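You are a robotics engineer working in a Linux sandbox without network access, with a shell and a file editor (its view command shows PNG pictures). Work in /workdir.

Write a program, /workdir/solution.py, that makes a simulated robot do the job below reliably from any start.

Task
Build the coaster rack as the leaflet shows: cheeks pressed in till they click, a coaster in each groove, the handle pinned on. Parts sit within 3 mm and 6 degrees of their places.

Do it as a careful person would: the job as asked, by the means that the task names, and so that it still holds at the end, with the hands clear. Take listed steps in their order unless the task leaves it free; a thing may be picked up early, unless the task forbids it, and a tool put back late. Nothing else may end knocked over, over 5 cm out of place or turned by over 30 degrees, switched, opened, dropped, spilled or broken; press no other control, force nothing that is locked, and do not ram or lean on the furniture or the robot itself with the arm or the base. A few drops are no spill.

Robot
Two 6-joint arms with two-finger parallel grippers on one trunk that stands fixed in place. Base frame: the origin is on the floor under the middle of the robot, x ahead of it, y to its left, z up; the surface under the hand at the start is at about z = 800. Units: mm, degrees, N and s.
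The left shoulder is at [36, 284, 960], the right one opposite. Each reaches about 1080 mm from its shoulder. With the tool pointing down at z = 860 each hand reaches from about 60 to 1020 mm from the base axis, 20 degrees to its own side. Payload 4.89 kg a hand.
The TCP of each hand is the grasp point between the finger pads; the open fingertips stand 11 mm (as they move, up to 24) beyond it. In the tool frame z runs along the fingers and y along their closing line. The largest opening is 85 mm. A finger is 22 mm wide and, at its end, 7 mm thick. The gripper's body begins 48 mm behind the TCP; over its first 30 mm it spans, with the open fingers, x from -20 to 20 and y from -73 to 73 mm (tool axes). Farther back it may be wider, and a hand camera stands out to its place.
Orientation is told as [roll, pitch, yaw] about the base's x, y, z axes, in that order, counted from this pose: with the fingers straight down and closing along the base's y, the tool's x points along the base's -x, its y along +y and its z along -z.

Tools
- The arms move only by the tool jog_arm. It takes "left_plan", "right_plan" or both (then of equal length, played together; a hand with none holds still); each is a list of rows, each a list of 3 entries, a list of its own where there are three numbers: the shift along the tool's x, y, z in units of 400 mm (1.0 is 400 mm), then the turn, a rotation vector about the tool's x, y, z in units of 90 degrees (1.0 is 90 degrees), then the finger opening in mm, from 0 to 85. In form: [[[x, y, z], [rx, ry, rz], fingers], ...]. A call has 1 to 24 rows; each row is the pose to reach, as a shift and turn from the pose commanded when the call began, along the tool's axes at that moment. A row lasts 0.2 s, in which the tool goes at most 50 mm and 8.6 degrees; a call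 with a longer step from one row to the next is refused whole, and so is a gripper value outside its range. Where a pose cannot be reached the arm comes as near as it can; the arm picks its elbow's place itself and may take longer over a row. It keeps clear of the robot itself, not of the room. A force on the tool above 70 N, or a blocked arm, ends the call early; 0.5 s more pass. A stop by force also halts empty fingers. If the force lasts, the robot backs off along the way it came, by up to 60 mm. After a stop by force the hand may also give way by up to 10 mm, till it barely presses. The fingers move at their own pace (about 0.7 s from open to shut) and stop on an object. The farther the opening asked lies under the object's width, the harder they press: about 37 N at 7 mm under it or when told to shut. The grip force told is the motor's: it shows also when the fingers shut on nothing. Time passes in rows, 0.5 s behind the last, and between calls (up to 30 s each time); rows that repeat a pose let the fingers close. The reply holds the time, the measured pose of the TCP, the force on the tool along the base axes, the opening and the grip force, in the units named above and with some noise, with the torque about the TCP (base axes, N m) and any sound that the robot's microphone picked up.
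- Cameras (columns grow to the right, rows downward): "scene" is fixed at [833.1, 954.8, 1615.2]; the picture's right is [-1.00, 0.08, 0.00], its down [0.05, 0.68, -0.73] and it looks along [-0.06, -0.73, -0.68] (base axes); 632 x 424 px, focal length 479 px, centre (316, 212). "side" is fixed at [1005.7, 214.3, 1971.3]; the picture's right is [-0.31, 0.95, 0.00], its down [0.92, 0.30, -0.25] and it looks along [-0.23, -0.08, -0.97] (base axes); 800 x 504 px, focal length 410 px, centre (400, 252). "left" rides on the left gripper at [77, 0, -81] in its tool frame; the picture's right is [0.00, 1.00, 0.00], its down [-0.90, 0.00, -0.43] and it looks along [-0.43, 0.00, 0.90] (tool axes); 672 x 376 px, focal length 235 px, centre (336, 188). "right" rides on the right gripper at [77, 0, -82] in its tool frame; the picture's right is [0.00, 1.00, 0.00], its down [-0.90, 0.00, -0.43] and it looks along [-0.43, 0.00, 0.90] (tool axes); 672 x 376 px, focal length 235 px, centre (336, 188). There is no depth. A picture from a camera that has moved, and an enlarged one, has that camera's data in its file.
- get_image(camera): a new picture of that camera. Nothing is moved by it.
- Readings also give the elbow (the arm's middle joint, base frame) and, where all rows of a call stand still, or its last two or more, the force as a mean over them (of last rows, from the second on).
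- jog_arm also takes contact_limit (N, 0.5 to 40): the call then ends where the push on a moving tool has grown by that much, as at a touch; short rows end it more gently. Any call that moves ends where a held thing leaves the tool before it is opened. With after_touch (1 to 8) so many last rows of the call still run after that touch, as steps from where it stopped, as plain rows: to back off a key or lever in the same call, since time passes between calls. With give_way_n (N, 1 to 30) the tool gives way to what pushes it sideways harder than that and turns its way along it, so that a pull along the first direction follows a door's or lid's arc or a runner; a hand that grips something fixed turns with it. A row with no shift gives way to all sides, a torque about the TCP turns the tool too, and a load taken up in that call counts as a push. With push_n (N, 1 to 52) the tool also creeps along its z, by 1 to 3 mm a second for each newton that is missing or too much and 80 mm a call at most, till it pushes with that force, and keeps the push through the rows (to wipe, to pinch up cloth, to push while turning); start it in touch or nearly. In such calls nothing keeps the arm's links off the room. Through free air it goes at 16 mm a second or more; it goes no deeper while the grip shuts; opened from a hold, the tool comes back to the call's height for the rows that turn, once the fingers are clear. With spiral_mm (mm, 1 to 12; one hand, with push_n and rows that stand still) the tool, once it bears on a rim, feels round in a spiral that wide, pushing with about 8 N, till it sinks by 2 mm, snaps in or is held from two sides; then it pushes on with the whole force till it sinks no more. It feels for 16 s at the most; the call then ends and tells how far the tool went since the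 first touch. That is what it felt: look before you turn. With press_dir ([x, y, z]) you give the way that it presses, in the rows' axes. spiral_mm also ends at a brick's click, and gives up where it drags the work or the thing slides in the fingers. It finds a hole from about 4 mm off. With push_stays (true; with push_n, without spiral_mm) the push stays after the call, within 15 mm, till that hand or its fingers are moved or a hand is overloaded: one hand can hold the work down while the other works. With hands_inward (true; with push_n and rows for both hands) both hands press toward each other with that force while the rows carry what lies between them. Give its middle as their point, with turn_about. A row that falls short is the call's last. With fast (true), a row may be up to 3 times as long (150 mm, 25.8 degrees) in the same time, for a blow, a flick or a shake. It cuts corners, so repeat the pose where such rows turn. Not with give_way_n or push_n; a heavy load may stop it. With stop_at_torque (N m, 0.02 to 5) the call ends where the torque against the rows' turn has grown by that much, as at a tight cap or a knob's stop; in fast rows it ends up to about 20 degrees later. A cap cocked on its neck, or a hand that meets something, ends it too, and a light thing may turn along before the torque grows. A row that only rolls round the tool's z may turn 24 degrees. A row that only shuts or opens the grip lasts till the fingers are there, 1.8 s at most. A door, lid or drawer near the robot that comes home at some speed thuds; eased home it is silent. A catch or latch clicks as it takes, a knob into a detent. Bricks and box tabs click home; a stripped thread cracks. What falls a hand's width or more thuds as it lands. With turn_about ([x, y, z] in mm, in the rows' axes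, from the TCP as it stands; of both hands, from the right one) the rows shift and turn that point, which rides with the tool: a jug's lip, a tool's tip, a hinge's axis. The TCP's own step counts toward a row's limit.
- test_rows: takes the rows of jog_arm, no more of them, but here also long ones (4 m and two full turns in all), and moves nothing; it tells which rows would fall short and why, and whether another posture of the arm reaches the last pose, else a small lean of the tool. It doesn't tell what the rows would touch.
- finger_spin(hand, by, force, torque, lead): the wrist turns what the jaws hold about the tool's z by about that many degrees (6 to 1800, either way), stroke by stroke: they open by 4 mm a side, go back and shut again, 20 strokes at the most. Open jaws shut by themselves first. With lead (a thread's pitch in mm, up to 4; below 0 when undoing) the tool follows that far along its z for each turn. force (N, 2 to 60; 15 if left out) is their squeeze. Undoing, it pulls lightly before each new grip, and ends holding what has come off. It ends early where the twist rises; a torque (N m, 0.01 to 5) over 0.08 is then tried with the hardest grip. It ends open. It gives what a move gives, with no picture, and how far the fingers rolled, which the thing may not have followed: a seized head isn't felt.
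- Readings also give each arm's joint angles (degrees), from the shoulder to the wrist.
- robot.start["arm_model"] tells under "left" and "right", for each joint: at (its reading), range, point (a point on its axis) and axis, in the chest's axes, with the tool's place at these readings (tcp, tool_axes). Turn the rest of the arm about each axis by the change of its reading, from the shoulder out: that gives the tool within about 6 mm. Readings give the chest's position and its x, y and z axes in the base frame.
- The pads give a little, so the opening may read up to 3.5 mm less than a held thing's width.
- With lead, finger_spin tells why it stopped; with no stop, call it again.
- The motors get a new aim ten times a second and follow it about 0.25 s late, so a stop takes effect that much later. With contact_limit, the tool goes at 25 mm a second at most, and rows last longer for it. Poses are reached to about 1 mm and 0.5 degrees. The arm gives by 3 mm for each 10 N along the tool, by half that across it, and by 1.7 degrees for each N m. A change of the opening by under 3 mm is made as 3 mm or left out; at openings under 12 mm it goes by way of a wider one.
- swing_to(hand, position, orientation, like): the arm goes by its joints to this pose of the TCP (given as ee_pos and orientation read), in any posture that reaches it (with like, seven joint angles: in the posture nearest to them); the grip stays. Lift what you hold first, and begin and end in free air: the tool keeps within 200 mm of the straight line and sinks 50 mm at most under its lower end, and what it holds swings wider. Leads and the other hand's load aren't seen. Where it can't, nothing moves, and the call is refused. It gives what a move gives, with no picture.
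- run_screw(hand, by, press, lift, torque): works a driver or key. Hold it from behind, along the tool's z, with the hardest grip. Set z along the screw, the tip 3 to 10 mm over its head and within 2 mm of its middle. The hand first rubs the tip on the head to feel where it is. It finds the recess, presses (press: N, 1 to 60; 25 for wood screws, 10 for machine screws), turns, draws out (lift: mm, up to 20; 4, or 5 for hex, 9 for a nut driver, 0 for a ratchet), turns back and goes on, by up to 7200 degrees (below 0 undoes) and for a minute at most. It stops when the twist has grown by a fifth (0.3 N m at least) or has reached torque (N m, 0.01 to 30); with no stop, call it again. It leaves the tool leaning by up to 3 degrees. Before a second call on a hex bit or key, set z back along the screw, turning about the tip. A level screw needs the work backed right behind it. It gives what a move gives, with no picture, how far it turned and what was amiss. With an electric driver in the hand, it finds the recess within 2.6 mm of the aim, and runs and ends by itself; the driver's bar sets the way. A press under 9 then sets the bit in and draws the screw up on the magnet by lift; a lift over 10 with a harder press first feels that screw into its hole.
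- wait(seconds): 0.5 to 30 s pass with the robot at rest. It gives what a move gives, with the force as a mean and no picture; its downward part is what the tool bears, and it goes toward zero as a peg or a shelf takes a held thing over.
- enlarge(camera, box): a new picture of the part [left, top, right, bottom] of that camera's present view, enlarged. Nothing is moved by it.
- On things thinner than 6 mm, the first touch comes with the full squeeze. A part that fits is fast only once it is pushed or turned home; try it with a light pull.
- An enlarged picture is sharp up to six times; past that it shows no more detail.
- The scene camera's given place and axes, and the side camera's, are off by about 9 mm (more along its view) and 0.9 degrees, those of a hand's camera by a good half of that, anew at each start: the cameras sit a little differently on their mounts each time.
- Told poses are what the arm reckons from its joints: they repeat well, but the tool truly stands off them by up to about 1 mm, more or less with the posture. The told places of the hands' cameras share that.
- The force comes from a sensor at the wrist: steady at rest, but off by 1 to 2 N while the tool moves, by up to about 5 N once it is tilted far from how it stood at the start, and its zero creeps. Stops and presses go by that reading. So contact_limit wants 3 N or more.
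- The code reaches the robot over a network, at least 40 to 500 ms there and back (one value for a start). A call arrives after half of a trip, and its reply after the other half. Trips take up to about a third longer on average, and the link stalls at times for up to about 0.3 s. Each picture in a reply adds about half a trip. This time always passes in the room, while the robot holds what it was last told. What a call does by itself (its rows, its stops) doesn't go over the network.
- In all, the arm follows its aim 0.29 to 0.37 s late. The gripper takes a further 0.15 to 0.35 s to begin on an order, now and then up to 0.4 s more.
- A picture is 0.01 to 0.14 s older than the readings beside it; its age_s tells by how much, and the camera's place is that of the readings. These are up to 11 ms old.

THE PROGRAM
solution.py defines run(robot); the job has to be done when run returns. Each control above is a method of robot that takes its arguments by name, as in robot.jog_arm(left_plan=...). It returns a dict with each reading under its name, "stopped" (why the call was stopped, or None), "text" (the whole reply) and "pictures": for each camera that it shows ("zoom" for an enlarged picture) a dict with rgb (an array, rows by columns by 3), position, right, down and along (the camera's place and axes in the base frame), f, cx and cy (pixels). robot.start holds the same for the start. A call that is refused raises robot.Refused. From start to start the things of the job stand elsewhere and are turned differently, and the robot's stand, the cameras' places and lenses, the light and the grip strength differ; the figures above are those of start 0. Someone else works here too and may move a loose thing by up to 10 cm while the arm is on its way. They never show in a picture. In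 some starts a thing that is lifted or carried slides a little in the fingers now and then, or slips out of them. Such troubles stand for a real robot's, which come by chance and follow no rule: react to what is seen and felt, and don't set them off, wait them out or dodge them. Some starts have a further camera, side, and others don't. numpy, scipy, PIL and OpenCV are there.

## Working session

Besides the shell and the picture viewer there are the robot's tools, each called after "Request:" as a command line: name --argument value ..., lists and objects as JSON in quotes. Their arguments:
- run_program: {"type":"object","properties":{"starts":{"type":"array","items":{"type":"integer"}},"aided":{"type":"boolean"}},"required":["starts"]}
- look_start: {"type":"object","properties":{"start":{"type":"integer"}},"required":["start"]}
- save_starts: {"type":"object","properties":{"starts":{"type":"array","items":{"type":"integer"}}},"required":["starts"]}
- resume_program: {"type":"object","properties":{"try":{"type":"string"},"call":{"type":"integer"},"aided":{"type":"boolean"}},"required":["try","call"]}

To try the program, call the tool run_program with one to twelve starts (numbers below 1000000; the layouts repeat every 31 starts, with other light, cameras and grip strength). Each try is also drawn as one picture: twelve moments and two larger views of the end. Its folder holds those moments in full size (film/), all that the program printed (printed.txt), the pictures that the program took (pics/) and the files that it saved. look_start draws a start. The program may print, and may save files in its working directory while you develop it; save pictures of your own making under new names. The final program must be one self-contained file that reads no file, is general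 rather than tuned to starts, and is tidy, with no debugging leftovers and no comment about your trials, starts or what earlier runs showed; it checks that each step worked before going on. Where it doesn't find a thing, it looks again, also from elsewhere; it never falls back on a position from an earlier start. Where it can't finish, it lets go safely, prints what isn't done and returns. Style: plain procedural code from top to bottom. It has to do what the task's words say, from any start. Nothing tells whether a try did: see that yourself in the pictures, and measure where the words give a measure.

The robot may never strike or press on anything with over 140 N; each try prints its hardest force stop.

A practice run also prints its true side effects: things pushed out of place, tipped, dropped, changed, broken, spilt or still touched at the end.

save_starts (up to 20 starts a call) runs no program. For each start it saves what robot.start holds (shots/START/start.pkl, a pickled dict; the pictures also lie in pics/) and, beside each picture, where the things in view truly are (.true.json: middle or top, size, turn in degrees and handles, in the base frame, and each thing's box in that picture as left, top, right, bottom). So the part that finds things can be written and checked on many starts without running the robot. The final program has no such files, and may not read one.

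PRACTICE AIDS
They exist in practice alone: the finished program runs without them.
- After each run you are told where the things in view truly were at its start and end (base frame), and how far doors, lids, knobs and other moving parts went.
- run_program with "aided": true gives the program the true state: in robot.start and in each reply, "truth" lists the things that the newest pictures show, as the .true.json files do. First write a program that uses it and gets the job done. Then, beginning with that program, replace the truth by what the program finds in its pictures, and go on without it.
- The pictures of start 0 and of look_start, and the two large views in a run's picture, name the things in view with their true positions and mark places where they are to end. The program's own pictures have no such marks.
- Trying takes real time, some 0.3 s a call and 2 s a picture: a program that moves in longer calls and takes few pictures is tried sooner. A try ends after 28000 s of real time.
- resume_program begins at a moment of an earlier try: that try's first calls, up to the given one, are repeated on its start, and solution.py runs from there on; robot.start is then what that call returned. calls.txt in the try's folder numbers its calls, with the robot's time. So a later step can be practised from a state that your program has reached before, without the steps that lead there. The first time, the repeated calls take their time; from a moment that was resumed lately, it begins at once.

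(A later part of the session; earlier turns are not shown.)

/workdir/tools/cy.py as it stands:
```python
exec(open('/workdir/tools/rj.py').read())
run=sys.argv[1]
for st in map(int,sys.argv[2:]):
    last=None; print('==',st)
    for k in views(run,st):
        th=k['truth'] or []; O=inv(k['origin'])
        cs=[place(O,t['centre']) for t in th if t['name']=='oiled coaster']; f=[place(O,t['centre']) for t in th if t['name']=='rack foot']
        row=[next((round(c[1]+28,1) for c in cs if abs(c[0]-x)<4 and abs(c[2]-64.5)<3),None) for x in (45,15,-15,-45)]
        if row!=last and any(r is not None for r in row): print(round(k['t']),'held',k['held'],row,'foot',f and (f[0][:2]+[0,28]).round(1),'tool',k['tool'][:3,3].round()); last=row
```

Request:
run_program --starts '[84,212,221,222,223,224,225,226,227,228,229,230]' --aided true

```text
start 84: the program ran to its end; ended at 718 s after 355 calls; force stops 0; side effects: none; picture: runs/041_start84/film.png
truly, at the start (base frame, mm): oiled coaster middle [911.0, 141.0, 859.0], turned -135.0 degrees; oiled coaster middle [886.0, 115.0, 859.0], turned -135.0 degrees; oiled coaster middle [861.0, 90.0, 859.0], turned -135.0 degrees; oiled coaster middle [835.0, 64.0, 859.0], turned -135.0 degrees; tusk pin middle [659.0, 28.0, 812.0], turned 126.0 degrees; tusk pin middle [513.0, -235.0, 816.0], turned 27.0 degrees; rack handle middle [794.0, -87.0, 822.0], turned 69.0 degrees; rack cheek middle [611.0, -160.0, 884.0], turned -135.0 degrees; rack cheek middle [577.0, -194.0, 884.0], turned -135.0 degrees; clamp pad middle [667.0, -361.0, 830.0], slid to -0.0 (shut 0.0, open 30.0); press platen middle [819.0, -385.0, 946.0], slid to -0.0 (shut 0.0, open 70.0); rack foot middle [701.0, -30.0, 819.0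], turned -135.0 degrees; black suction head middle [642.0, -564.0, 885.0], turned -135.0 degrees; rack kit board middle [721.0, -49.0, 811.0], turned -135.0 degrees; grooved pine coaster middle [746.0, -484.0, 864.0], turned -135.0 degrees; transfer pusher middle [680.0, -565.0, 873.0], slid to -0.0 (shut 0.0, open 122.0)
truly, at the end (base frame, mm): oiled coaster middle [712.0, -19.0, 864.0], turned -135.0 degrees; oiled coaster middle [692.0, -40.0, 864.0], turned -135.0 degrees; oiled coaster middle [734.0, 3.0, 864.0], turned -135.0 degrees; oiled coaster middle [670.0, -62.0, 864.0], turned -135.0 degrees; tusk pin middle [761.0, 31.0, 945.0], turned 45.0 degrees; tusk pin middle [642.0, -88.0, 945.0], turned -135.0 degrees; rack handle middle [702.0, -29.0, 935.0], turned 45.0 degrees; rack cheek middle [758.0, 27.0, 890.0], turned -135.0 degrees; rack cheek middle [646.0, -85.0, 890.0], turned -135.0 degrees; rack foot middle [702.0, -29.0, 819.0], turned -135.0 degrees; rack kit board middle [721.0, -50.0, 811.0], turned -135.0 degrees; pine blank middle [968.0, -123.0, 834.0], turned -133.0 degrees; pine blank middle [968.0, -123.0, 822.0], turned -133.0 degrees; press platen middle [819.0, -385.0, 946.0], slid to -0.0 (shut 0.0, open 70.0); pine blank middle [968.0, -124.0, 810.0], turned -135.0 degrees; blue parts box middle [1008.0, -81.0, 822.0], turned -135.0 degrees
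truly, parts that move: clamp pad slides from 0 (shut) to 30 (open) mm: -0 at the start, -0 to -0 on the way, -0 at the end; press platen slides from 0 (shut) to 70 (open) mm: -0 at the start, -0 to -0 on the way, -0 at the end; transfer pusher slides from 0 (shut) to 122 (open) mm: -0 at the start, -0 to -0 on the way, -0 at the end; fittings drawer slides from 0 (shut) to 340 (open) mm: 0 at the start, 0 to 0 on the way, 0 at the end

start 212: the program ran to its end; ended at 640 s after 418 calls; force stops 0; side effects: none; picture: runs/041_start212/film.png
truly, at the start (base frame, mm): oiled coaster middle [911.0, 212.0, 859.0], turned -135.0 degrees; oiled coaster middle [886.0, 186.0, 859.0], turned -135.0 degrees; oiled coaster middle [861.0, 161.0, 859.0], turned -135.0 degrees; oiled coaster middle [835.0, 135.0, 859.0], turned -135.0 degrees; tusk pin middle [643.0, -169.0, 816.0], turned 29.0 degrees; tusk pin middle [484.0, -209.0, 807.0], turned 15.0 degrees; rack handle middle [767.0, -24.0, 822.0], turned -135.0 degrees; rack cheek middle [611.0, -89.0, 884.0], turned -135.0 degrees; rack cheek middle [577.0, -123.0, 884.0], turned -135.0 degrees; clamp pad middle [667.0, -291.0, 830.0], slid to -0.0 (shut 0.0, open 30.0); short grey plastic strip middle [461.0, -486.0, 808.0], turned -135.0 degrees; clear acrylic offcut middle [417.0, -423.0, 755.0], turned -153.0 degrees; black suction head middle [642.0, -494.0, 885.0], turned -135.0 degrees; rack foot middle [701.0, 41.0, 819.0], turned -135.0 degrees; cork scrap middle [558.0, -542.0, 879.0], turned -135.0 degrees; grey plastic plate middle [486.0, -513.0, 807.0], turned -135.0 degrees
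truly, at the end (base frame, mm): oiled coaster middle [712.0, 52.0, 864.0], turned -135.0 degrees; oiled coaster middle [692.0, 31.0, 864.0], turned -135.0 degrees; oiled coaster middle [733.0, 74.0, 864.0], turned -135.0 degrees; oiled coaster middle [670.0, 10.0, 864.0], turned -135.0 degrees; tusk pin middle [762.0, 101.0, 945.0], turned 45.0 degrees; tusk pin middle [643.0, -18.0, 945.0], turned -135.0 degrees; rack handle middle [703.0, 41.0, 935.0], turned -135.0 degrees; rack cheek middle [758.0, 97.0, 890.0], turned -135.0 degrees; rack cheek middle [646.0, -15.0, 890.0], turned -135.0 degrees; rack foot middle [702.0, 41.0, 819.0], turned -135.0 degrees; rack kit board middle [721.0, 21.0, 811.0], turned -135.0 degrees; pine blank middle [968.0, -52.0, 834.0], turned -133.0 degrees; pine blank middle [968.0, -52.0, 822.0], turned -133.0 degrees; press platen middle [819.0, -314.0, 946.0], slid to -0.0 (shut 0.0, open 70.0); pine blank middle [968.0, -53.0, 810.0], turned -135.0 degrees; blue parts box middle [1008.0, -10.0, 822.0], turned -135.0 degrees
truly, parts that move: clamp pad slides from 0 (shut) to 30 (open) mm: -0 at the start, -0 to -0 on the way, -0 at the end; press platen slides from 0 (shut) to 70 (open) mm: -0 at the start, -0 to -0 on the way, -0 at the end; fittings drawer slides from 0 (shut) to 340 (open) mm: 0 at the start, 0 to 0 on the way, 0 at the end; transfer pusher slides from 0 (shut) to 122 (open) mm: -0 at the start, -0 to -0 on the way, -0 at the end; packing drawer slides from 0 (shut) to 340 (open) mm: 0 at the start, 0 to 0 on the way, 0 at the end

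start 221: the program ran to its end; ended at 668 s after 396 calls; force stops 0; side effects: none; picture: runs/041_start221/film.png
truly, at the start (base frame, mm): oiled coaster middle [947.0, 247.0, 859.0], turned -135.0 degrees; oiled coaster middle [921.0, 222.0, 859.0], turned -135.0 degrees; oiled coaster middle [896.0, 196.0, 859.0], turned -135.0 degrees; oiled coaster middle [870.0, 171.0, 859.0], turned -135.0 degrees; tusk pin middle [479.0, -44.0, 807.0], turned -107.0 degrees; tusk pin middle [641.0, -208.0, 811.0], turned -11.0 degrees; rack handle middle [812.0, -6.0, 822.0], turned -154.0 degrees; rack cheek middle [646.0, -54.0, 884.0], turned -135.0 degrees; rack cheek middle [612.0, -88.0, 884.0], turned -135.0 degrees; clamp pad middle [702.0, -255.0, 830.0], slid to -0.0 (shut 0.0, open 30.0); clear acrylic offcut middle [453.0, -387.0, 755.0], turned -153.0 degrees; short grey plastic strip middle [496.0, -451.0, 808.0], turned -135.0 degrees; cork scrap middle [580.0, -491.0, 879.0], turned -135.0 degrees; black suction head middle [677.0, -458.0, 885.0], turned -135.0 degrees; rack foot middle [737.0, 77.0, 819.0], turned -135.0 degrees; grey plastic plate middle [521.0, -478.0, 807.0], turned -135.0 degrees
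truly, at the end (base frame, mm): oiled coaster middle [747.0, 88.0, 864.0], turned -135.0 degrees; oiled coaster middle [726.0, 67.0, 864.0], turned -135.0 degrees; oiled coaster middle [768.0, 109.0, 864.0], turned -135.0 degrees; oiled coaster middle [705.0, 46.0, 864.0], turned -135.0 degrees; tusk pin middle [678.0, 17.0, 945.0], turned -135.0 degrees; tusk pin middle [797.0, 138.0, 945.0], turned 45.0 degrees; rack handle middle [737.0, 78.0, 935.0], turned -135.0 degrees; rack cheek middle [793.0, 133.0, 890.0], turned -135.0 degrees; rack cheek middle [681.0, 21.0, 890.0], turned -135.0 degrees; rack foot middle [737.0, 77.0, 819.0], turned -135.0 degrees; rack kit board middle [757.0, 57.0, 811.0], turned -135.0 degrees; pine blank middle [1004.0, -17.0, 834.0], turned -133.0 degrees; pine blank middle [1003.0, -17.0, 822.0], turned -133.0 degrees; press platen middle [854.0, -278.0, 946.0], slid to -0.0 (shut 0.0, open 70.0); pine blank middle [1003.0, -17.0, 810.0], turned -135.0 degrees; blue parts box middle [1043.0, 25.0, 822.0], turned -135.0 degrees
truly, parts that move: clamp pad slides from 0 (shut) to 30 (open) mm: -0 at the start, -0 to -0 on the way, -0 at the end; press platen slides from 0 (shut) to 70 (open) mm: -0 at the start, -0 to -0 on the way, -0 at the end; fittings drawer slides from 0 (shut) to 340 (open) mm: 0 at the start, 0 to 0 on the way, 0 at the end; transfer pusher slides from 0 (shut) to 122 (open) mm: -0 at the start, -0 to -0 on the way, -0 at the end; packing drawer slides from 0 (shut) to 340 (open) mm: 0 at the start, 0 to 0 on the way, 0 at the end

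start 222: the program ran to its end; ended at 722 s after 389 calls; force stops 0; side effects: none; picture: runs/041_start222/film.png
truly, at the start (base frame, mm): oiled coaster middle [445.0, 794.0, 859.0], turned -90.0 degrees; oiled coaster middle [445.0, 758.0, 859.0], turned -90.0 degrees; oiled coaster middle [445.0, 722.0, 859.0], turned -90.0 degrees; oiled coaster middle [445.0, 686.0, 859.0], turned -90.0 degrees; tusk pin middle [380.0, 293.0, 816.0], turned -139.0 degrees; tusk pin middle [451.0, 181.0, 807.0], turned 156.0 degrees; rack handle middle [509.0, 525.0, 822.0], turned -90.0 degrees; rack cheek middle [445.0, 369.0, 884.0], turned -90.0 degrees; rack cheek middle [445.0, 321.0, 884.0], turned -90.0 degrees; rack foot middle [417.0, 525.0, 819.0], turned -90.0 degrees; rack kit board middle [445.0, 525.0, 811.0], turned -90.0 degrees; press platen middle [751.0, 357.0, 946.0], slid to -0.0 (shut 0.0, open 70.0); clamp pad middle [627.0, 266.0, 830.0], slid to -0.0 (shut 0.0, open 30.0); pine blank middle [672.0, 647.0, 834.0], turned -88.0 degrees; fittings drawer middle [456.0, 443.0, 675.0], slid to 0.0 (shut 0.0, open 340.0); pine blank middle [671.0, 647.0, 822.0], turned -88.0 degrees
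truly, at the end (base frame, mm): oiled coaster middle [418.0, 539.0, 864.0], turned -90.0 degrees; oiled coaster middle [419.0, 510.0, 864.0], turned -90.0 degrees; oiled coaster middle [417.0, 570.0, 864.0], turned -90.0 degrees; oiled coaster middle [418.0, 479.0, 864.0], turned -90.0 degrees; tusk pin middle [418.0, 439.0, 945.0], turned -90.0 degrees; tusk pin middle [417.0, 608.0, 945.0], turned 90.0 degrees; rack handle middle [418.0, 524.0, 935.0], turned -90.0 degrees; rack cheek middle [417.0, 603.0, 890.0], turned -90.0 degrees; rack cheek middle [418.0, 445.0, 890.0], turned -90.0 degrees; rack foot middle [417.0, 524.0, 819.0], turned -90.0 degrees; rack kit board middle [445.0, 525.0, 811.0], turned -90.0 degrees; pine blank middle [672.0, 647.0, 834.0], turned -88.0 degrees; pine blank middle [671.0, 647.0, 822.0], turned -88.0 degrees; press platen middle [751.0, 357.0, 946.0], slid to -0.0 (shut 0.0, open 70.0); pine blank middle [672.0, 647.0, 810.0], turned -90.0 degrees; blue parts box middle [670.0, 705.0, 822.0], turned -90.0 degrees
truly, parts that move: press platen slides from 0 (shut) to 70 (open) mm: -0 at the start, -0 to -0 on the way, -0 at the end; clamp pad slides from 0 (shut) to 30 (open) mm: -0 at the start, -0 to -0 on the way, -0 at the end; fittings drawer slides from 0 (shut) to 340 (open) mm: 0 at the start, 0 to 0 on the way, 0 at the end; transfer pusher slides from 0 (shut) to 122 (open) mm: -0 at the start, -0 to -0 on the way, -0 at the end; packing drawer slides from 0 (shut) to 340 (open) mm: 0 at the start, 0 to 0 on the way, 0 at the end

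start 223: the program ran to its end; ended at 649 s after 353 calls; force stops 0; side effects: none; picture: runs/041_start223/film.png
truly, at the start (base frame, mm): oiled coaster middle [911.0, 141.0, 859.0], turned -135.0 degrees; oiled coaster middle [886.0, 115.0, 859.0], turned -135.0 degrees; oiled coaster middle [861.0, 90.0, 859.0], turned -135.0 degrees; oiled coaster middle [835.0, 64.0, 859.0], turned -135.0 degrees; tusk pin middle [644.0, -209.0, 816.0], turned 24.0 degrees; tusk pin middle [514.0, -249.0, 816.0], turned 88.0 degrees; rack handle middle [767.0, -95.0, 822.0], turned -135.0 degrees; rack cheek middle [611.0, -160.0, 884.0], turned -135.0 degrees; rack cheek middle [577.0, -194.0, 884.0], turned -135.0 degrees; clamp pad middle [667.0, -361.0, 830.0], slid to -0.0 (shut 0.0, open 30.0); rack foot middle [701.0, -30.0, 819.0], turned -135.0 degrees; press platen middle [819.0, -385.0, 946.0], slid to -0.0 (shut 0.0, open 70.0); rack kit board middle [721.0, -49.0, 811.0], turned -135.0 degrees; black suction head middle [642.0, -564.0, 885.0], turned -135.0 degrees; grooved pine coaster middle [746.0, -484.0, 864.0], turned -135.0 degrees; clear acrylic offcut middle [417.0, -494.0, 755.0], turned -153.0 degrees
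truly, at the end (base frame, mm): oiled coaster middle [712.0, -19.0, 864.0], turned -135.0 degrees; oiled coaster middle [691.0, -40.0, 864.0], turned -135.0 degrees; oiled coaster middle [733.0, 3.0, 864.0], turned -135.0 degrees; oiled coaster middle [670.0, -61.0, 864.0], turned -135.0 degrees; tusk pin middle [762.0, 30.0, 945.0], turned 45.0 degrees; tusk pin middle [643.0, -89.0, 945.0], turned -135.0 degrees; rack handle middle [702.0, -29.0, 935.0], turned -135.0 degrees; rack cheek middle [758.0, 27.0, 890.0], turned -135.0 degrees; rack cheek middle [646.0, -85.0, 890.0], turned -135.0 degrees; rack foot middle [702.0, -29.0, 819.0], turned -135.0 degrees; rack kit board middle [721.0, -50.0, 811.0], turned -135.0 degrees; pine blank middle [968.0, -123.0, 834.0], turned -133.0 degrees; pine blank middle [968.0, -123.0, 822.0], turned -133.0 degrees; press platen middle [819.0, -385.0, 946.0], slid to -0.0 (shut 0.0, open 70.0); pine blank middle [968.0, -124.0, 810.0], turned -135.0 degrees; blue parts box middle [1008.0, -81.0, 822.0], turned -135.0 degrees
truly, parts that move: clamp pad slides from 0 (shut) to 30 (open) mm: -0 at the start, -0 to -0 on the way, -0 at the end; press platen slides from 0 (shut) to 70 (open) mm: -0 at the start, -0 to -0 on the way, -0 at the end; fittings drawer slides from 0 (shut) to 340 (open) mm: 0 at the start, 0 to 0 on the way, 0 at the end; transfer pusher slides from 0 (shut) to 122 (open) mm: -0 at the start, -0 to -0 on the way, -0 at the end; packing drawer slides from 0 (shut) to 340 (open) mm: 0 at the start, 0 to 0 on the way, 0 at the end

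start 224: the program ran to its end; ended at 682 s after 382 calls; force stops 0; side effects: none; picture: runs/041_start224/film.png
truly, at the start (base frame, mm): oiled coaster middle [876.0, 106.0, 859.0], turned -135.0 degrees; oiled coaster middle [851.0, 80.0, 859.0], turned -135.0 degrees; oiled coaster middle [825.0, 55.0, 859.0], turned -135.0 degrees; oiled coaster middle [800.0, 29.0, 859.0], turned -135.0 degrees; tusk pin middle [429.0, -241.0, 816.0], turned 117.0 degrees; tusk pin middle [489.0, -413.0, 807.0], turned 121.0 degrees; rack handle middle [741.0, -148.0, 822.0], turned 66.0 degrees; rack cheek middle [576.0, -195.0, 884.0], turned -135.0 degrees; rack cheek middle [542.0, -229.0, 884.0], turned -135.0 degrees; clamp pad middle [631.0, -397.0, 830.0], slid to -0.0 (shut 0.0, open 30.0); press platen middle [784.0, -420.0, 946.0], slid to -0.0 (shut 0.0, open 70.0); rack foot middle [666.0, -65.0, 819.0], turned -135.0 degrees; black suction head middle [607.0, -600.0, 885.0], turned -135.0 degrees; grooved pine coaster middle [711.0, -519.0, 864.0], turned -135.0 degrees; rack kit board middle [686.0, -85.0, 811.0], turned -135.0 degrees
truly, at the end (base frame, mm): oiled coaster middle [677.0, -53.0, 864.0], turned -134.0 degrees; oiled coaster middle [656.0, -75.0, 864.0], turned -135.0 degrees; oiled coaster middle [697.0, -32.0, 864.0], turned -135.0 degrees; oiled coaster middle [634.0, -96.0, 864.0], turned -135.0 degrees; tusk pin middle [727.0, -4.0, 945.0], turned 45.0 degrees; tusk pin middle [607.0, -124.0, 945.0], turned -134.0 degrees; rack handle middle [667.0, -64.0, 935.0], turned 45.0 degrees; rack cheek middle [722.0, -8.0, 890.0], turned -135.0 degrees; rack cheek middle [610.0, -120.0, 890.0], turned -135.0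 degrees; rack foot middle [666.0, -64.0, 819.0], turned -135.0 degrees; rack kit board middle [686.0, -85.0, 811.0], turned -135.0 degrees; pine blank middle [933.0, -159.0, 834.0], turned -133.0 degrees; pine blank middle [932.0, -158.0, 822.0], turned -133.0 degrees; press platen middle [784.0, -420.0, 946.0], slid to -0.0 (shut 0.0, open 70.0); pine blank middle [932.0, -159.0, 810.0], turned -135.0 degrees; blue parts box middle [972.0, -116.0, 822.0], turned -135.0 degrees
truly, parts that move: clamp pad slides from 0 (shut) to 30 (open) mm: -0 at the start, -0 to -0 on the way, -0 at the end; press platen slides from 0 (shut) to 70 (open) mm: -0 at the start, -0 to -0 on the way, -0 at the end; fittings drawer slides from 0 (shut) to 340 (open) mm: 0 at the start, 0 to 0 on the way, 0 at the end; transfer pusher slides from 0 (shut) to 122 (open) mm: -0 at the start, -0 to -0 on the way, -0 at the end; packing drawer slides from 0 (shut) to 340 (open) mm: 0 at the start, 0 to 0 on the way, 0 at the end

start 225: the program ran to its end; ended at 847 s after 417 calls; force stops 0; side effects: none; picture: runs/041_start225/film.png
truly, at the start (base frame, mm): oiled coaster middle [445.0, 694.0, 859.0], turned -90.0 degrees; oiled coaster middle [445.0, 658.0, 859.0], turned -90.0 degrees; oiled coaster middle [445.0, 622.0, 859.0], turned -90.0 degrees; oiled coaster middle [445.0, 586.0, 859.0], turned -90.0 degrees; tusk pin middle [526.0, 217.0, 815.0], turned -172.0 degrees; tusk pin middle [544.0, 153.0, 812.0], turned 34.0 degrees; rack handle middle [551.0, 367.0, 816.0], turned -105.0 degrees; rack cheek middle [445.0, 269.0, 884.0], turned -90.0 degrees; rack cheek middle [445.0, 221.0, 884.0], turned -90.0 degrees; coaster rack leaflet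 middle [424.0, 956.0, 933.0], turned -90.0 degrees; cork scrap middle [707.0, -88.0, 879.0], turned -90.0 degrees; short grey plastic strip middle [620.0, -118.0, 808.0], turned -90.0 degrees; clamp pad middle [627.0, 166.0, 830.0], slid to -0.0 (shut 0.0, open 30.0); cork scrap middle [727.0, -89.0, 879.0], turned -90.0 degrees; black suction head middle [753.0, 5.0, 885.0], turned -90.0 degrees; clear acrylic offcut middle [544.0, -104.0, 755.0], turned -108.0 degrees
truly, at the end (base frame, mm): oiled coaster middle [417.0, 440.0, 864.0], turned -90.0 degrees; oiled coaster middle [416.0, 410.0, 864.0], turned -90.0 degrees; oiled coaster middle [417.0, 470.0, 864.0], turned -90.0 degrees; oiled coaster middle [417.0, 380.0, 864.0], turned -90.0 degrees; tusk pin middle [417.0, 341.0, 945.0], turned -90.0 degrees; tusk pin middle [417.0, 510.0, 945.0], turned 90.0 degrees; rack handle middle [417.0, 426.0, 935.0], turned -90.0 degrees; rack cheek middle [417.0, 504.0, 890.0], turned -90.0 degrees; rack cheek middle [417.0, 346.0, 890.0], turned -90.0 degrees; rack foot middle [417.0, 425.0, 819.0], turned -90.0 degrees; rack kit board middle [445.0, 425.0, 811.0], turned -90.0 degrees; pine blank middle [672.0, 547.0, 834.0], turned -88.0 degrees; pine blank middle [671.0, 547.0, 822.0], turned -88.0 degrees; press platen middle [751.0, 257.0, 946.0], slid to -0.0 (shut 0.0, open 70.0); pine blank middle [672.0, 547.0, 810.0], turned -90.0 degrees; blue parts box middle [670.0, 605.0, 822.0], turned -90.0 degrees
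truly, parts that move: clamp pad slides from 0 (shut) to 30 (open) mm: -0 at the start, -0 to -0 on the way, -0 at the end; tools drawer slides from 0 (shut) to 340 (open) mm: 0 at the start, 0 to 0 on the way, 0 at the end; press platen slides from 0 (shut) to 70 (open) mm: -0 at the start, -0 to -0 on the way, -0 at the end; fittings drawer slides from 0 (shut) to 340 (open) mm: 0 at the start, 0 to 0 on the way, 0 at the end; transfer pusher slides from 0 (shut) to 122 (open) mm: -0 at the start, -0 to -0 on the way, -0 at the end

start 226: the program ran to its end; ended at 677 s after 418 calls; force stops 0; side effects: none; picture: runs/041_start226/film.png
truly, at the start (base frame, mm): oiled coaster middle [947.0, 176.0, 859.0], turned -135.0 degrees; oiled coaster middle [921.0, 151.0, 859.0], turned -135.0 degrees; oiled coaster middle [896.0, 125.0, 859.0], turned -135.0 degrees; oiled coaster middle [870.0, 100.0, 859.0], turned -135.0 degrees; tusk pin middle [629.0, 7.0, 807.0], turned -125.0 degrees; tusk pin middle [527.0, -287.0, 807.0], turned 114.0 degrees; rack handle middle [802.0, -59.0, 822.0], turned -135.0 degrees; rack cheek middle [646.0, -124.0, 884.0], turned -135.0 degrees; rack cheek middle [612.0, -158.0, 884.0], turned -135.0 degrees; clamp pad middle [702.0, -326.0, 830.0], slid to -0.0 (shut 0.0, open 30.0); press platen middle [854.0, -349.0, 946.0], slid to -0.0 (shut 0.0, open 70.0); rack foot middle [737.0, 6.0, 819.0], turned -135.0 degrees; rack kit board middle [757.0, -14.0, 811.0], turned -135.0 degrees
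truly, at the end (base frame, mm): oiled coaster middle [747.0, 16.0, 864.0], turned -135.0 degrees; oiled coaster middle [726.0, -5.0, 864.0], turned -135.0 degrees; oiled coaster middle [768.0, 38.0, 864.0], turned -135.0 degrees; oiled coaster middle [704.0, -27.0, 864.0], turned -135.0 degrees; tusk pin middle [676.0, -55.0, 945.0], turned -135.0 degrees; tusk pin middle [796.0, 64.0, 945.0], turned 45.0 degrees; rack handle middle [736.0, 5.0, 935.0], turned -135.0 degrees; rack cheek middle [792.0, 61.0, 890.0], turned -135.0 degrees; rack cheek middle [680.0, -51.0, 890.0], turned -135.0 degrees; rack foot middle [736.0, 5.0, 819.0], turned -135.0 degrees; rack kit board middle [757.0, -14.0, 811.0], turned -135.0 degrees; pine blank middle [1004.0, -88.0, 834.0], turned -133.0 degrees; pine blank middle [1003.0, -88.0, 822.0], turned -133.0 degrees; pine blank middle [1003.0, -88.0, 810.0], turned -135.0 degrees; press platen middle [854.0, -349.0, 946.0], slid to -0.0 (shut 0.0, open 70.0); blue parts box middle [1043.0, -46.0, 822.0], turned -135.0 degrees
truly, parts that move: clamp pad slides from 0 (shut) to 30 (open) mm: -0 at the start, -0 to -0 on the way, -0 at the end; press platen slides from 0 (shut) to 70 (open) mm: -0 at the start, -0 to -0 on the way, -0 at the end; fittings drawer slides from 0 (shut) to 340 (open) mm: 0 at the start, 0 to 0 on the way, 0 at the end; transfer pusher slides from 0 (shut) to 122 (open) mm: -0 at the start, -0 to -0 on the way, -0 at the end; packing drawer slides from 0 (shut) to 340 (open) mm: 0 at the start, 0 to 0 on the way, 0 at the end

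start 227: the program ran to its end; ended at 676 s after 402 calls; force stops 0; side effects: none; picture: runs/041_start227/film.png
truly, at the start (base frame, mm): oiled coaster middle [445.0, 794.0, 859.0], turned -90.0 degrees; oiled coaster middle [445.0, 758.0, 859.0], turned -90.0 degrees; oiled coaster middle [445.0, 722.0, 859.0], turned -90.0 degrees; oiled coaster middle [445.0, 686.0, 859.0], turned -90.0 degrees; tusk pin middle [390.0, 288.0, 816.0], turned 168.0 degrees; tusk pin middle [545.0, 256.0, 812.0], turned 178.0 degrees; rack handle middle [509.0, 525.0, 822.0], turned -90.0 degrees; rack cheek middle [445.0, 369.0, 884.0], turned -90.0 degrees; rack cheek middle [445.0, 321.0, 884.0], turned -90.0 degrees; rack foot middle [417.0, 525.0, 819.0], turned -90.0 degrees; rack kit board middle [445.0, 525.0, 811.0], turned -90.0 degrees; short grey plastic strip middle [620.0, -18.0, 808.0], turned -90.0 degrees; clear acrylic offcut middle [544.0, -4.0, 755.0], turned -108.0 degrees; pine blank middle [672.0, 647.0, 834.0], turned -88.0 degrees; cork scrap middle [708.0, 12.0, 879.0], turned -90.0 degrees; press platen middle [751.0, 357.0, 946.0], slid to -0.0 (shut 0.0, open 70.0)
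truly, at the end (base frame, mm): oiled coaster middle [417.0, 539.0, 864.0], turned -90.0 degrees; oiled coaster middle [416.0, 509.0, 864.0], turned -90.0 degrees; oiled coaster middle [416.0, 570.0, 864.0], turned -90.0 degrees; oiled coaster middle [416.0, 480.0, 864.0], turned -90.0 degrees; tusk pin middle [417.0, 439.0, 945.0], turned -90.0 degrees; tusk pin middle [417.0, 608.0, 945.0], turned 91.0 degrees; rack handle middle [417.0, 524.0, 935.0], turned -90.0 degrees; rack cheek middle [417.0, 603.0, 890.0], turned -90.0 degrees; rack cheek middle [417.0, 445.0, 890.0], turned -90.0 degrees; rack foot middle [417.0, 524.0, 819.0], turned -90.0 degrees; rack kit board middle [445.0, 525.0, 811.0], turned -90.0 degrees; pine blank middle [672.0, 647.0, 834.0], turned -88.0 degrees; pine blank middle [671.0, 647.0, 822.0], turned -88.0 degrees; press platen middle [751.0, 357.0, 946.0], slid to -0.0 (shut 0.0, open 70.0); blue parts box middle [670.0, 705.0, 822.0], turned -90.0 degrees; clamp pad middle [627.0, 266.0, 830.0], slid to -0.0 (shut 0.0, open 30.0)
truly, parts that move: press platen slides from 0 (shut) to 70 (open) mm: -0 at the start, -0 to -0 on the way, -0 at the end; clamp pad slides from 0 (shut) to 30 (open) mm: -0 at the start, -0 to -0 on the way, -0 at the end; fittings drawer slides from 0 (shut) to 340 (open) mm: 0 at the start, 0 to 0 on the way, 0 at the end; transfer pusher slides from 0 (shut) to 122 (open) mm: -0 at the start, -0 to -0 on the way, -0 at the end; packing drawer slides from 0 (shut) to 340 (open) mm: 0 at the start, 0 to 0 on the way, 0 at the end

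start 228: the program ran to its end; ended at 779 s after 408 calls; force stops 0; side effects: none; picture: runs/041_start228/film.png
truly, at the start (base frame, mm): oiled coaster middle [445.0, 794.0, 859.0], turned -90.0 degrees; oiled coaster middle [445.0, 758.0, 859.0], turned -90.0 degrees; oiled coaster middle [445.0, 722.0, 859.0], turned -90.0 degrees; oiled coaster middle [445.0, 686.0, 859.0], turned -90.0 degrees; tusk pin middle [375.0, 374.0, 816.0], turned -3.0 degrees; tusk pin middle [524.0, 206.0, 811.0], turned 104.0 degrees; rack handle middle [505.0, 570.0, 822.0], turned 86.0 degrees; rack cheek middle [445.0, 369.0, 884.0], turned -90.0 degrees; rack cheek middle [445.0, 321.0, 884.0], turned -90.0 degrees; rack foot middle [417.0, 525.0, 819.0], turned -90.0 degrees; rack kit board middle [445.0, 525.0, 811.0], turned -90.0 degrees; press platen middle [751.0, 357.0, 946.0], slid to -0.0 (shut 0.0, open 70.0); short grey plastic strip middle [620.0, -18.0, 808.0], turned -90.0 degrees; cork scrap middle [708.0, 12.0, 879.0], turned -90.0 degrees; clear acrylic offcut middle [544.0, -4.0, 755.0], turned -108.0 degrees; clamp pad middle [627.0, 266.0, 830.0], slid to -0.0 (shut 0.0, open 30.0)
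truly, at the end (base frame, mm): oiled coaster middle [416.0, 541.0, 864.0], turned -90.0 degrees; oiled coaster middle [416.0, 510.0, 864.0], turned -90.0 degrees; oiled coaster middle [416.0, 571.0, 864.0], turned -90.0 degrees; oiled coaster middle [416.0, 480.0, 864.0], turned -90.0 degrees; tusk pin middle [417.0, 441.0, 945.0], turned -90.0 degrees; tusk pin middle [417.0, 611.0, 945.0], turned 90.0 degrees; rack handle middle [417.0, 526.0, 935.0], turned 90.0 degrees; rack cheek middle [417.0, 605.0, 890.0], turned -90.0 degrees; rack cheek middle [417.0, 447.0, 890.0], turned -90.0 degrees; rack foot middle [417.0, 526.0, 819.0], turned -90.0 degrees; rack kit board middle [445.0, 525.0, 811.0], turned -90.0 degrees; pine blank middle [672.0, 647.0, 834.0], turned -88.0 degrees; pine blank middle [671.0, 647.0, 822.0], turned -88.0 degrees; press platen middle [751.0, 357.0, 946.0], slid to -0.0 (shut 0.0, open 70.0); pine blank middle [672.0, 647.0, 810.0], turned -90.0 degrees; blue parts box middle [670.0, 705.0, 822.0], turned -90.0 degrees
truly, parts that move: press platen slides from 0 (shut) to 70 (open) mm: -0 at the start, -0 to -0 on the way, -0 at the end; clamp pad slides from 0 (shut) to 30 (open) mm: -0 at the start, -0 to -0 on the way, -0 at the end; fittings drawer slides from 0 (shut) to 340 (open) mm: 0 at the start, 0 to 0 on the way, 0 at the end; transfer pusher slides from 0 (shut) to 122 (open) mm: -0 at the start, -0 to -0 on the way, -0 at the end; packing drawer slides from 0 (shut) to 340 (open) mm: 0 at the start, 0 to 0 on the way, 0 at the end

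start 229: the program ran to its end; ended at 683 s after 375 calls; force stops 0; side effects: none; picture: runs/041_start229/film.png
truly, at the start (base frame, mm): oiled coaster middle [876.0, 176.0, 859.0], turned -135.0 degrees; oiled coaster middle [851.0, 151.0, 859.0], turned -135.0 degrees; oiled coaster middle [825.0, 125.0, 859.0], turned -135.0 degrees; oiled coaster middle [800.0, 100.0, 859.0], turned -135.0 degrees; tusk pin middle [442.0, -140.0, 815.0], turned -79.0 degrees; tusk pin middle [473.0, -302.0, 807.0], turned 76.0 degrees; rack handle middle [730.0, -33.0, 822.0], turned -140.0 degrees; rack cheek middle [576.0, -124.0, 884.0], turned -135.0 degrees; rack cheek middle [542.0, -158.0, 884.0], turned -135.0 degrees; clamp pad middle [631.0, -326.0, 830.0], slid to -0.0 (shut 0.0, open 30.0); rack foot middle [666.0, 6.0, 819.0], turned -135.0 degrees; press platen middle [784.0, -349.0, 946.0], slid to -0.0 (shut 0.0, open 70.0); rack kit board middle [686.0, -14.0, 811.0], turned -135.0 degrees
truly, at the end (base frame, mm): oiled coaster middle [676.0, 16.0, 864.0], turned -135.0 degrees; oiled coaster middle [655.0, -5.0, 864.0], turned -135.0 degrees; oiled coaster middle [698.0, 37.0, 864.0], turned -135.0 degrees; oiled coaster middle [632.0, -25.0, 864.0], turned -135.0 degrees; tusk pin middle [605.0, -54.0, 945.0], turned -135.0 degrees; tusk pin middle [725.0, 65.0, 945.0], turned 45.0 degrees; rack handle middle [665.0, 5.0, 935.0], turned -135.0 degrees; rack cheek middle [721.0, 61.0, 890.0], turned -135.0 degrees; rack cheek middle [610.0, -50.0, 890.0], turned -135.0 degrees; rack foot middle [666.0, 5.0, 819.0], turned -135.0 degrees; rack kit board middle [686.0, -14.0, 811.0], turned -135.0 degrees; pine blank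 middle [933.0, -88.0, 834.0], turned -133.0 degrees; pine blank middle [932.0, -87.0, 822.0], turned -133.0 degrees; press platen middle [784.0, -349.0, 946.0], slid to -0.0 (shut 0.0, open 70.0); pine blank middle [932.0, -88.0, 810.0], turned -135.0 degrees; blue parts box middle [972.0, -46.0, 822.0], turned -135.0 degrees
truly, parts that move: clamp pad slides from 0 (shut) to 30 (open) mm: -0 at the start, -0 to -0 on the way, -0 at the end; press platen slides from 0 (shut) to 70 (open) mm: -0 at the start, -0 to -0 on the way, -0 at the end; fittings drawer slides from 0 (shut) to 340 (open) mm: 0 at the start, 0 to 0 on the way, 0 at the end; transfer pusher slides from 0 (shut) to 122 (open) mm: -0 at the start, -0 to -0 on the way, -0 at the end; packing drawer slides from 0 (shut) to 340 (open) mm: 0 at the start, 0 to 0 on the way, 0 at the end

start 230: the program ran to its end; ended at 768 s after 402 calls; force stops 0; side effects: none; picture: runs/041_start230/film.png
truly, at the start (base frame, mm): oiled coaster middle [911.0, 211.0, 859.0], turned -135.0 degrees; oiled coaster middle [886.0, 186.0, 859.0], turned -135.0 degrees; oiled coaster middle [861.0, 161.0, 859.0], turned -135.0 degrees; oiled coaster middle [835.0, 135.0, 859.0], turned -135.0 degrees; tusk pin middle [616.0, 45.0, 815.0], turned -108.0 degrees; tusk pin middle [495.0, -207.0, 811.0], turned 55.0 degrees; rack handle middle [735.0, -116.0, 814.0], turned 44.0 degrees; rack cheek middle [611.0, -89.0, 884.0], turned -135.0 degrees; rack cheek middle [577.0, -123.0, 884.0], turned -135.0 degrees; rack foot middle [701.0, 41.0, 819.0], turned -135.0 degrees; clamp pad middle [667.0, -291.0, 830.0], slid to -0.0 (shut 0.0, open 30.0); rack kit board middle [721.0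, 21.0, 811.0], turned -135.0 degrees; press platen middle [819.0, -314.0, 946.0], slid to -0.0 (shut 0.0, open 70.0); clear acrylic offcut middle [417.0, -423.0, 755.0], turned -153.0 degrees
truly, at the end (base frame, mm): oiled coaster middle [713.0, 52.0, 864.0], turned -135.0 degrees; oiled coaster middle [691.0, 31.0, 864.0], turned -135.0 degrees; oiled coaster middle [734.0, 73.0, 864.0], turned -135.0 degrees; oiled coaster middle [671.0, 9.0, 864.0], turned -135.0 degrees; tusk pin middle [762.0, 102.0, 945.0], turned 45.0 degrees; tusk pin middle [642.0, -18.0, 945.0], turned -135.0 degrees; rack handle middle [702.0, 42.0, 935.0], turned 45.0 degrees; rack cheek middle [758.0, 97.0, 890.0], turned -135.0 degrees; rack cheek middle [646.0, -14.0, 890.0], turned -135.0 degrees; rack foot middle [702.0, 41.0, 819.0], turned -135.0 degrees; rack kit board middle [721.0, 21.0, 811.0], turned -135.0 degrees; pine blank middle [968.0, -53.0, 834.0], turned -133.0 degrees; pine blank middle [968.0, -52.0, 822.0], turned -133.0 degrees; press platen middle [819.0, -314.0, 946.0], slid to -0.0 (shut 0.0, open 70.0); pine blank middle [968.0, -53.0, 810.0], turned -135.0 degrees; blue parts box middle [1008.0, -11.0, 822.0], turned -135.0 degrees
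truly, parts that move: clamp pad slides from 0 (shut) to 30 (open) mm: -0 at the start, -0 to -0 on the way, -0 at the end; press platen slides from 0 (shut) to 70 (open) mm: -0 at the start, -0 to -0 on the way, -0 at the end; fittings drawer slides from 0 (shut) to 340 (open) mm: 0 at the start, 0 to 0 on the way, 0 at the end; transfer pusher slides from 0 (shut) to 122 (open) mm: -0 at the start, -0 to -0 on the way, -0 at the end; packing drawer slides from 0 (shut) to 340 (open) mm: 0 at the start, 0 to 0 on the way, 0 at the end
```

```bash
cd /workdir && ./B 041; for d in runs/041_*; do echo "== $d: $(grep -c ' slide ' $d/log.txt) slides; last supports: $(grep ' placed ' $d/log.txt | tail -6 | sed 's/.*\] \([01]\.[0-9]*\) @.*/\1/' | tr '\n' ' ') closely-after-handle: $(sed -n '/placed handle/,$p' $d/log.txt | grep -c closely)"; done
```

```text
212:  ok [0.2, 0.2, 1.5, 0.9, 1.0, 1.0, 1.0, 0.5, 1.1] | heard snap snap | press 2 lost 0 snag 0 missed 0 fed 9 took ha ch ch co co co co ha pi pi  
221:  ok [0.2, 0.2, 1.0, 0.9, 0.9, 1.0, 1.0, 1.3, 0.9] | heard snap snap | press 2 lost 1 snag 2 missed 0 fed 9 took ch ch co co co co ha pi pi pi  
222:  ok [0.0, 1.0, 1.1, 1.1, 2.3, 1.1, 1.0, 0.6, 1.2] | heard snap snap | press 2 lost 0 snag 0 missed 0 fed 9 took ha ch ch co co co co ha pi pi  
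223:  ok [0.2, 0.2, 1.0, 1.0, 0.7, 0.6, 0.0, 0.9, 0.9] | heard snap snap | press 2 lost 0 snag 0 missed 0 fed 9 took ha ch ch co co co co ha pi pi  
224:  ok [0.2, 0.2, 1.0, 0.7, 0.9, 0.6, 1.0, 1.3, 0.9] | heard snap snap | press 2 lost 0 snag 0 missed 0 fed 9 took ch ch co co co co ha pi pi  
225:  ok [0.0, 0.0, 0.5, 0.5, 1.1, 0.5, 1.0, 0.6, 0.6] | heard snap snap | press 2 lost 0 snag 1 missed 0 fed 9 took ch ch co co co co ha pi pi  
226:  ok [0.2, 0.2, 1.3, 0.7, 1.0, 0.6, 0.0, 0.9, 0.5] | heard snap snap | press 2 lost 1 snag 1 missed 0 fed 9 took ha pi ch ch ha co co co co ha pi pi  
227:  ok [0.0, 0.0, 1.5, 0.5, 1.1, 1.5, 0.0, 0.6, 0.6] | heard snap snap | press 2 lost 0 snag 1 missed 0 fed 9 took ha ch ch co co co co ha pi pi  
228:  ok [0.0, 0.0, 1.1, 1.1, 1.5, 1.5, 0.0, 0.6, 0.6] | heard snap snap | press 2 lost 0 snag 2 missed 0 fed 9 took ch ch pi co co co co ha pi pi  
229:  ok [0.9, 0.9, 0.6, 0.9, 0.9, 2.9, 1.0, 0.9, 1.5] | heard snap snap | press 2 lost 0 snag 0 missed 0 fed 9 took ha ch ch co co co co ha pi pi co  
230:  ok [0.2, 0.9, 0.6, 0.7, 0.9, 1.0, 1.0, 1.3, 0.9] | heard snap snap | press 2 lost 0 snag 0 missed 0 fed 9 took ha pi ch ch co co co co ha pi pi  
84:  ok [0.2, 0.2, 0.6, 1.0, 0.9, 1.3, 0.0, 0.9, 0.9] | heard snap snap | press 2 lost 0 snag 0 missed 0 fed 9 took pi ch ch co co co co ha pi pi  
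== runs/041_start212: 0 slides; last supports: 0.86 0.76 0.87 0.86 0.87 0.82  closely-after-handle: 2
== runs/041_start221: 0 slides; last supports: 0.9 0.84 0.88 0.84 0.86 0.85  closely-after-handle: 3
== runs/041_start222: 0 slides; last supports: 0.8 0.86 0.78 0.86 0.86 0.86  closely-after-handle: 2
== runs/041_start223: 0 slides; last supports: 0.88 0.85 0.87 0.89 0.87 0.87  closely-after-handle: 2
== runs/041_start224: 0 slides; last supports: 0.85 0.88 0.87 0.87 0.83 0.84  closely-after-handle: 2
== runs/041_start225: 0 slides; last supports: 0.88 0.8 0.88 0.84 0.88 0.87  closely-after-handle: 2
== runs/041_start226: 0 slides; last supports: 0.91 0.87 0.87 0.9 0.88 0.85  closely-after-handle: 2
== runs/041_start227: 0 slides; last supports: 0.78 0.71 0.75 0.86 0.86 0.9  closely-after-handle: 2
== runs/041_start228: 0 slides; last supports: 0.83 0.89 0.91 0.85 0.89 0.94  closely-after-handle: 2
== runs/041_start229: 1 slides; last supports: 0.79 0.8 0.56 0.64 0.8 0.87  closely-after-handle: 2
== runs/041_start230: 0 slides; last supports: 0.89 0.91 0.81 0.88 0.85 0.83  closely-after-handle: 2
== runs/041_start84: 0 slides; last supports: 0.91 0.9 0.88 0.9 0.88 0.88  closely-after-handle: 2
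```

```bash
cd /workdir && ./L 041 229 | grep -a 'placed\|slide\|hover\|took\|VERD\|stop' | tail -36 | cut -c1-150; python3 tools/cy.py 041 229 222;  ./L 041 222 | grep -a 'placed coaster' | cut -c1-150
```

```text
 339.9 took coaster 12.1 23.9 [-0.2 0.5 0.5 0.3 0.1 -0.1]
 384.7 stop stopped in row 10 : the force on the tool changed by as muc [0.6, 0.1, 1.3]
 384.7 placed coaster [-0.3 0 -0.1 0 -0.4 0 ] 0.88 @[14.7 -28 64.4] y0 t0 TRUE d[0.9 -0.7 1.7] y0 t1
 388.7 placed coaster [-0.3 0.3 -0.2 -0.2 0.1 -0.1] 0.91 @[14.7 -27.7 64.3] y0 t0 TRUE d[0.9 -1 0.8] y0 t0
 394.1 hover coaster [-0.3 0.3 -0.3 0.1 -0.1 -0.1] 0.92 @[-269.3 0.3 59.2] y0 t0 TRUE d[0.7 -0.8 0.9] y0 t0
 401.1 took coaster 12.1 23.7 [0.4 0.4 -0.2 -0.1 0.2 -0.1]
 449.7 stop stopped in row 10 : the force on the tool changed by as muc [-2.0, -1.5, 3.8]
 449.7 placed coaster [0.1 0 0.3 0 0.2 0 ] 0.78 @[-14.9 -28 64.8] y0 t0 TRUE d[0.8 -0.7 1.3] y0 t0
 453.5 placed coaster [-0.3 0.2 -0.2 0.1 0 0.3] 0.91 @[-15.3 -27.8 64.3] y0 t0 TRUE d[1.2 -0.9 0.8] y1 t0
 458.2 placed coaster [0.3 0.8 0 0 0 -0.1] 0.86 @[45.3 -27.2 64.5] y0 t0 TRUE d[0.7 -0.8 0.6] y0 t0
 460.6 placed coaster [-0.2 0.7 0 0 0 0.2] 0.91 @[-45.2 -27.3 64.5] y0 t0 TRUE d[0.7 -0.7 0.5] y0 t0
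 462.8 placed coaster [-0.2 0.4 0 0 0 0 ] 0.9 @[14.8 -27.6 64.5] y0 t0 TRUE d[0.8 -1.1 0.5] y0 t0
 464.9 placed coaster [-0.1 -0.3 0 0 0 0.4] 0.9 @[-15.1 -28.3 64.5] y0 t0 TRUE d[1 -0.4 0.5] y1 t0
 478.1 hover handle [-0.2 0.2 0.1 0 -0.1 0 ] 0.89 @[-40.1 71.9 21.8] y0 t0 TRUE d[0.5 -0.2 1.2] y0 t0
 485.6 took handle 44.0 23.4 [0.7 0.1 -0.7 0.1 0.1 -0.2]
 506.9 stop stopped in row 19 : the force on the tool changed by as muc [0.4, -0.6, 1.3]
 511.0 placed handle [0.1 -0.2 0.1 0 -0.2 0.1] 0.89 @[0.1 -28.2 135.1] y0 t0 TRUE d[0.6 -1.2 1 ] y0 t0
 522.8 hover pin [0.1 -0.4 -0.2 0.1 0 -0.1] 0.91 @[260.7 -83.5 15.4] y-124 t9 TRUE d[1 -0.2 0.7] y56 t9
 529.6 took pin 16.1 23.7 [0.3 0 -0.1 -0.2 -0.1 0.2]
 554.4 stop stopped in row 19 : the force on the tool changed by as muc [-0.8, -2.0, 0.5]
 558.1 placed pin [0.3 0.5 -0.2 0 0.1 -0.2] 0.88 @[84.2 -28.5 145.2] y180 t0 TRUE d[-0.7 -0.2 0.9] y0 t0
 572.4 hover pin [0.5 0.4 -0.6 -0.5 0 -0.2] 0.89 @[353.6 53.4 6.9] y31 t7 TRUE d[0.7 -0.6 1.2] y-149 t7
 579.5 took pin 16.1 23.5 [-0.1 -0.2 -0.6 0.1 0.2 0 ]
 635.1 stop stopped in row 19 : the force on the tool changed by as muc [2.3, 0.9, 1.2]
 639.2 placed pin [0.4 -0.3 0 0 0 -0.1] 0.91 @[-84.1 -28.3 145.4] y0 t0 TRUE d[0.7 -0.5 0.7] y-180 t0
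 645.1 placed coaster [0.1 2.5 0 -0.1 0 0.1] 0.83 @[45.1 -25.5 64.5] y0 t0 TRUE d[0.9 -2.5 0.6] y0 t0
 645.1 slide -2.49 (20.027083884791672, ([0 , -42.8, 37.8, -119.8, 119.8, 14.7]), 16.5)
 648.6 hover coaster [0.7 -1.7 -0.3 0.2 0 -0.1] 0.91 @[45.8 -27.2 64.2] y0 t0 TRUE d[0.2 -0.8 0.8] y0 t0
 655.5 took coaster 12.1 23.9 [-0.2 0.3 -0.7 -0.1 0.1 -0.1]
 665.6 placed coaster [-0.1 -1.7 0 -0.1 0 -0.1] 0.79 @[44.9 -29.7 64.5] y0 t0 TRUE d[1.1 -1.1 0.6] y0 t0
 668.0 placed coaster [-0.5 1.1 0 -0.1 0 0.2] 0.8 @[-45.5 -26.9 64.5] y0 t0 TRUE d[1 -1.1 0.6] y0 t0
 670.3 placed coaster [0 0.4 0 0 0 0 ] 0.56 @[15 -27.6 64.5] y0 t0 TRUE d[0.5 -1.1 0.6] y0 t0
 672.6 placed coaster [-0.1 0.3 0 0 0 -0.2] 0.64 @[-15.1 -27.7 64.5] y0 t0 TRUE d[1 -1 0.6] y0 t0
 675.4 placed pin [-0.5 0.6 0 0 0.3 -0.2] 0.8 @[85 -28.5 145.3] y180 t0 TRUE d[0.6 -0.8 0.8] y0 t0
 678.7 placed pin [0.4 -0.3 -0.1 0.1 0.2 0 ] 0.87 @[-84.1 -28.3 145.3] y0 t0 TRUE d[0.7 -0.5 0.8] y-180 t0
 681.3 VERDICT ok [0.9, 0.9, 0.6, 0.9, 0.9, 2.9, 1.0, 0.9, 1.5]
== 229
266 held 2 [0.0, None, None, None] foot [ 0.7 -0. ] tool [ 46. -72. 101.]
324 held 3 [0.0, None, None, -0.0] foot [ 0.7 -0. ] tool [-44. -72. 101.]
385 held 4 [0.0, -0.7, None, -0.0] foot [ 0.7 -0. ] tool [ 15. -28. 102.]
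450 held 5 [0.0, -0.7, -0.7, -0.0] foot [ 0.7 -0. ] tool [-14. -76. 105.]
666 held None [-2.8, -0.7, -0.7, -0.0] foot [ 0.7 -0. ] tool [ 45.  54. 232.]
== 222
267 held 2 [-0.2, None, None, None] foot [-1.2 -1.3] tool [ 45. -68. 108.]
271 held None [-1.2, None, None, None] foot [-1.2 -1.3] tool [ 45. -68. 163.]
321 held 3 [-1.2, None, None, -2.4] foot [-1.2 -1.3] tool [-45. -69. 107.]
383 held 4 [-1.2, -0.3, None, -2.4] foot [-1.2 -1.3] tool [ 14. -26. 104.]
387 held None [-0.2, -0.3, None, -1.4] foot [-0.2 -1.3] tool [ 15. -27. 159.]
504 held 5 [-1.2, -0.3, -1.4, -1.4] foot [-0.2 -1.3] tool [-14. -26. 102.]
615 held None [-0.2, 0.7, -0.4, -1.5] foot [-2.2 -1.3] tool [109. -28. 220.]
699 held None [-0.2, 0.7, -0.4, -1.4] foot [-0.2 -1.3] tool [-110.  -30.  218.]
 267.0 placed coaster [0.1 0.5 0.6 0.1 0 0.1] 0.77 @[45.1 -27.5 65.1] y0 t0 TRUE d[-1.4 -0.8 1.4] y0 t0
 271.0 placed coaster [0.1 0.8 -0.3 0 0 0 ] 0.89 @[45.1 -27.2 64.2] y0 t0 TRUE d[-1.3 -2 1.3] y0 t0
 321.2 placed coaster [-0.4 -0.3 0.1 0.4 0.4 0 ] 0.84 @[-45.4 -28.3 64.6] y0 t1 TRUE d[-0.9 -2.1 0.9] y0 t0
 325.2 placed coaster [-0.4 -0.3 -0.2 0.1 0.1 -0.1] 0.85 @[-45.4 -28.3 64.3] y0 t0 TRUE d[-0.9 -2.2 1.2] y0 t0
 383.2 placed coaster [-0.2 1 -0.1 0 -0.3 0.2] 0.89 @[14.8 -27 64.4] y0 t0 TRUE d[-1 -1.3 1.2] y0 t0
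 387.2 placed coaster [-0.4 1.3 -0.1 -0.1 0.1 0.1] 0.91 @[14.6 -26.7 64.4] y0 t0 TRUE d[-0.9 -1.6 1.1] y0 t0
 504.2 placed coaster [0.9 0.3 0 0.1 0.4 -0.2] 0.87 @[-14.1 -27.7 64.5] y0 t0 TRUE d[-1.2 -1.6 2.1] y0 t0
 508.3 placed coaster [0.3 0.3 -0.3 -0.1 0 0 ] 0.92 @[-14.7 -27.7 64.2] y0 t0 TRUE d[-1.6 -1.7 1.3] y0 t0
 512.1 placed coaster [-0.1 0.6 0 0 0 -0.1] 0.89 @[44.9 -27.4 64.5] y0 t0 TRUE d[-1.2 -1.8 1 ] y0 t0
 514.8 placed coaster [-0.2 -0.3 0 0 0 -0.1] 0.81 @[-45.2 -28.3 64.5] y0 t0 TRUE d[-1 -1.1 1 ] y0 t0
 517.0 placed coaster [-0.3 1.2 0 -0.1 0 0.1] 0.9 @[14.7 -26.8 64.5] y0 t0 TRUE d[-0.9 -1.4 1 ] y0 t0
 519.0 placed coaster [0.3 0.2 0 0 0 0 ] 0.9 @[-14.7 -27.8 64.5] y0 t0 TRUE d[-1.6 -1.5 1 ] y0 t0
 704.3 placed coaster [-0.2 0.3 0 0 0 -0.1] 0.8 @[44.8 -27.7 64.5] y0 t0 TRUE d[0 -0.5 1.1] y0 t0
 706.8 placed coaster [-0.5 -0.4 0 -0.2 0 -0.5] 0.86 @[-45.5 -28.4 64.5] y-1 t0 TRUE d[-0.7 -1 1 ] y0 t0
 709.2 placed coaster [-0.6 1.1 0 -0.1 -0.1 0 ] 0.78 @[14.4 -26.9 64.5] y0 t0 TRUE d[-0.7 -0.3 1.1] y0 t0
 711.3 placed coaster [-0.1 0.2 0 0 0 -0.2] 0.86 @[-15.1 -27.8 64.5] y0 t0 TRUE d[-0.2 -0.6 1.1] y0 t0
```

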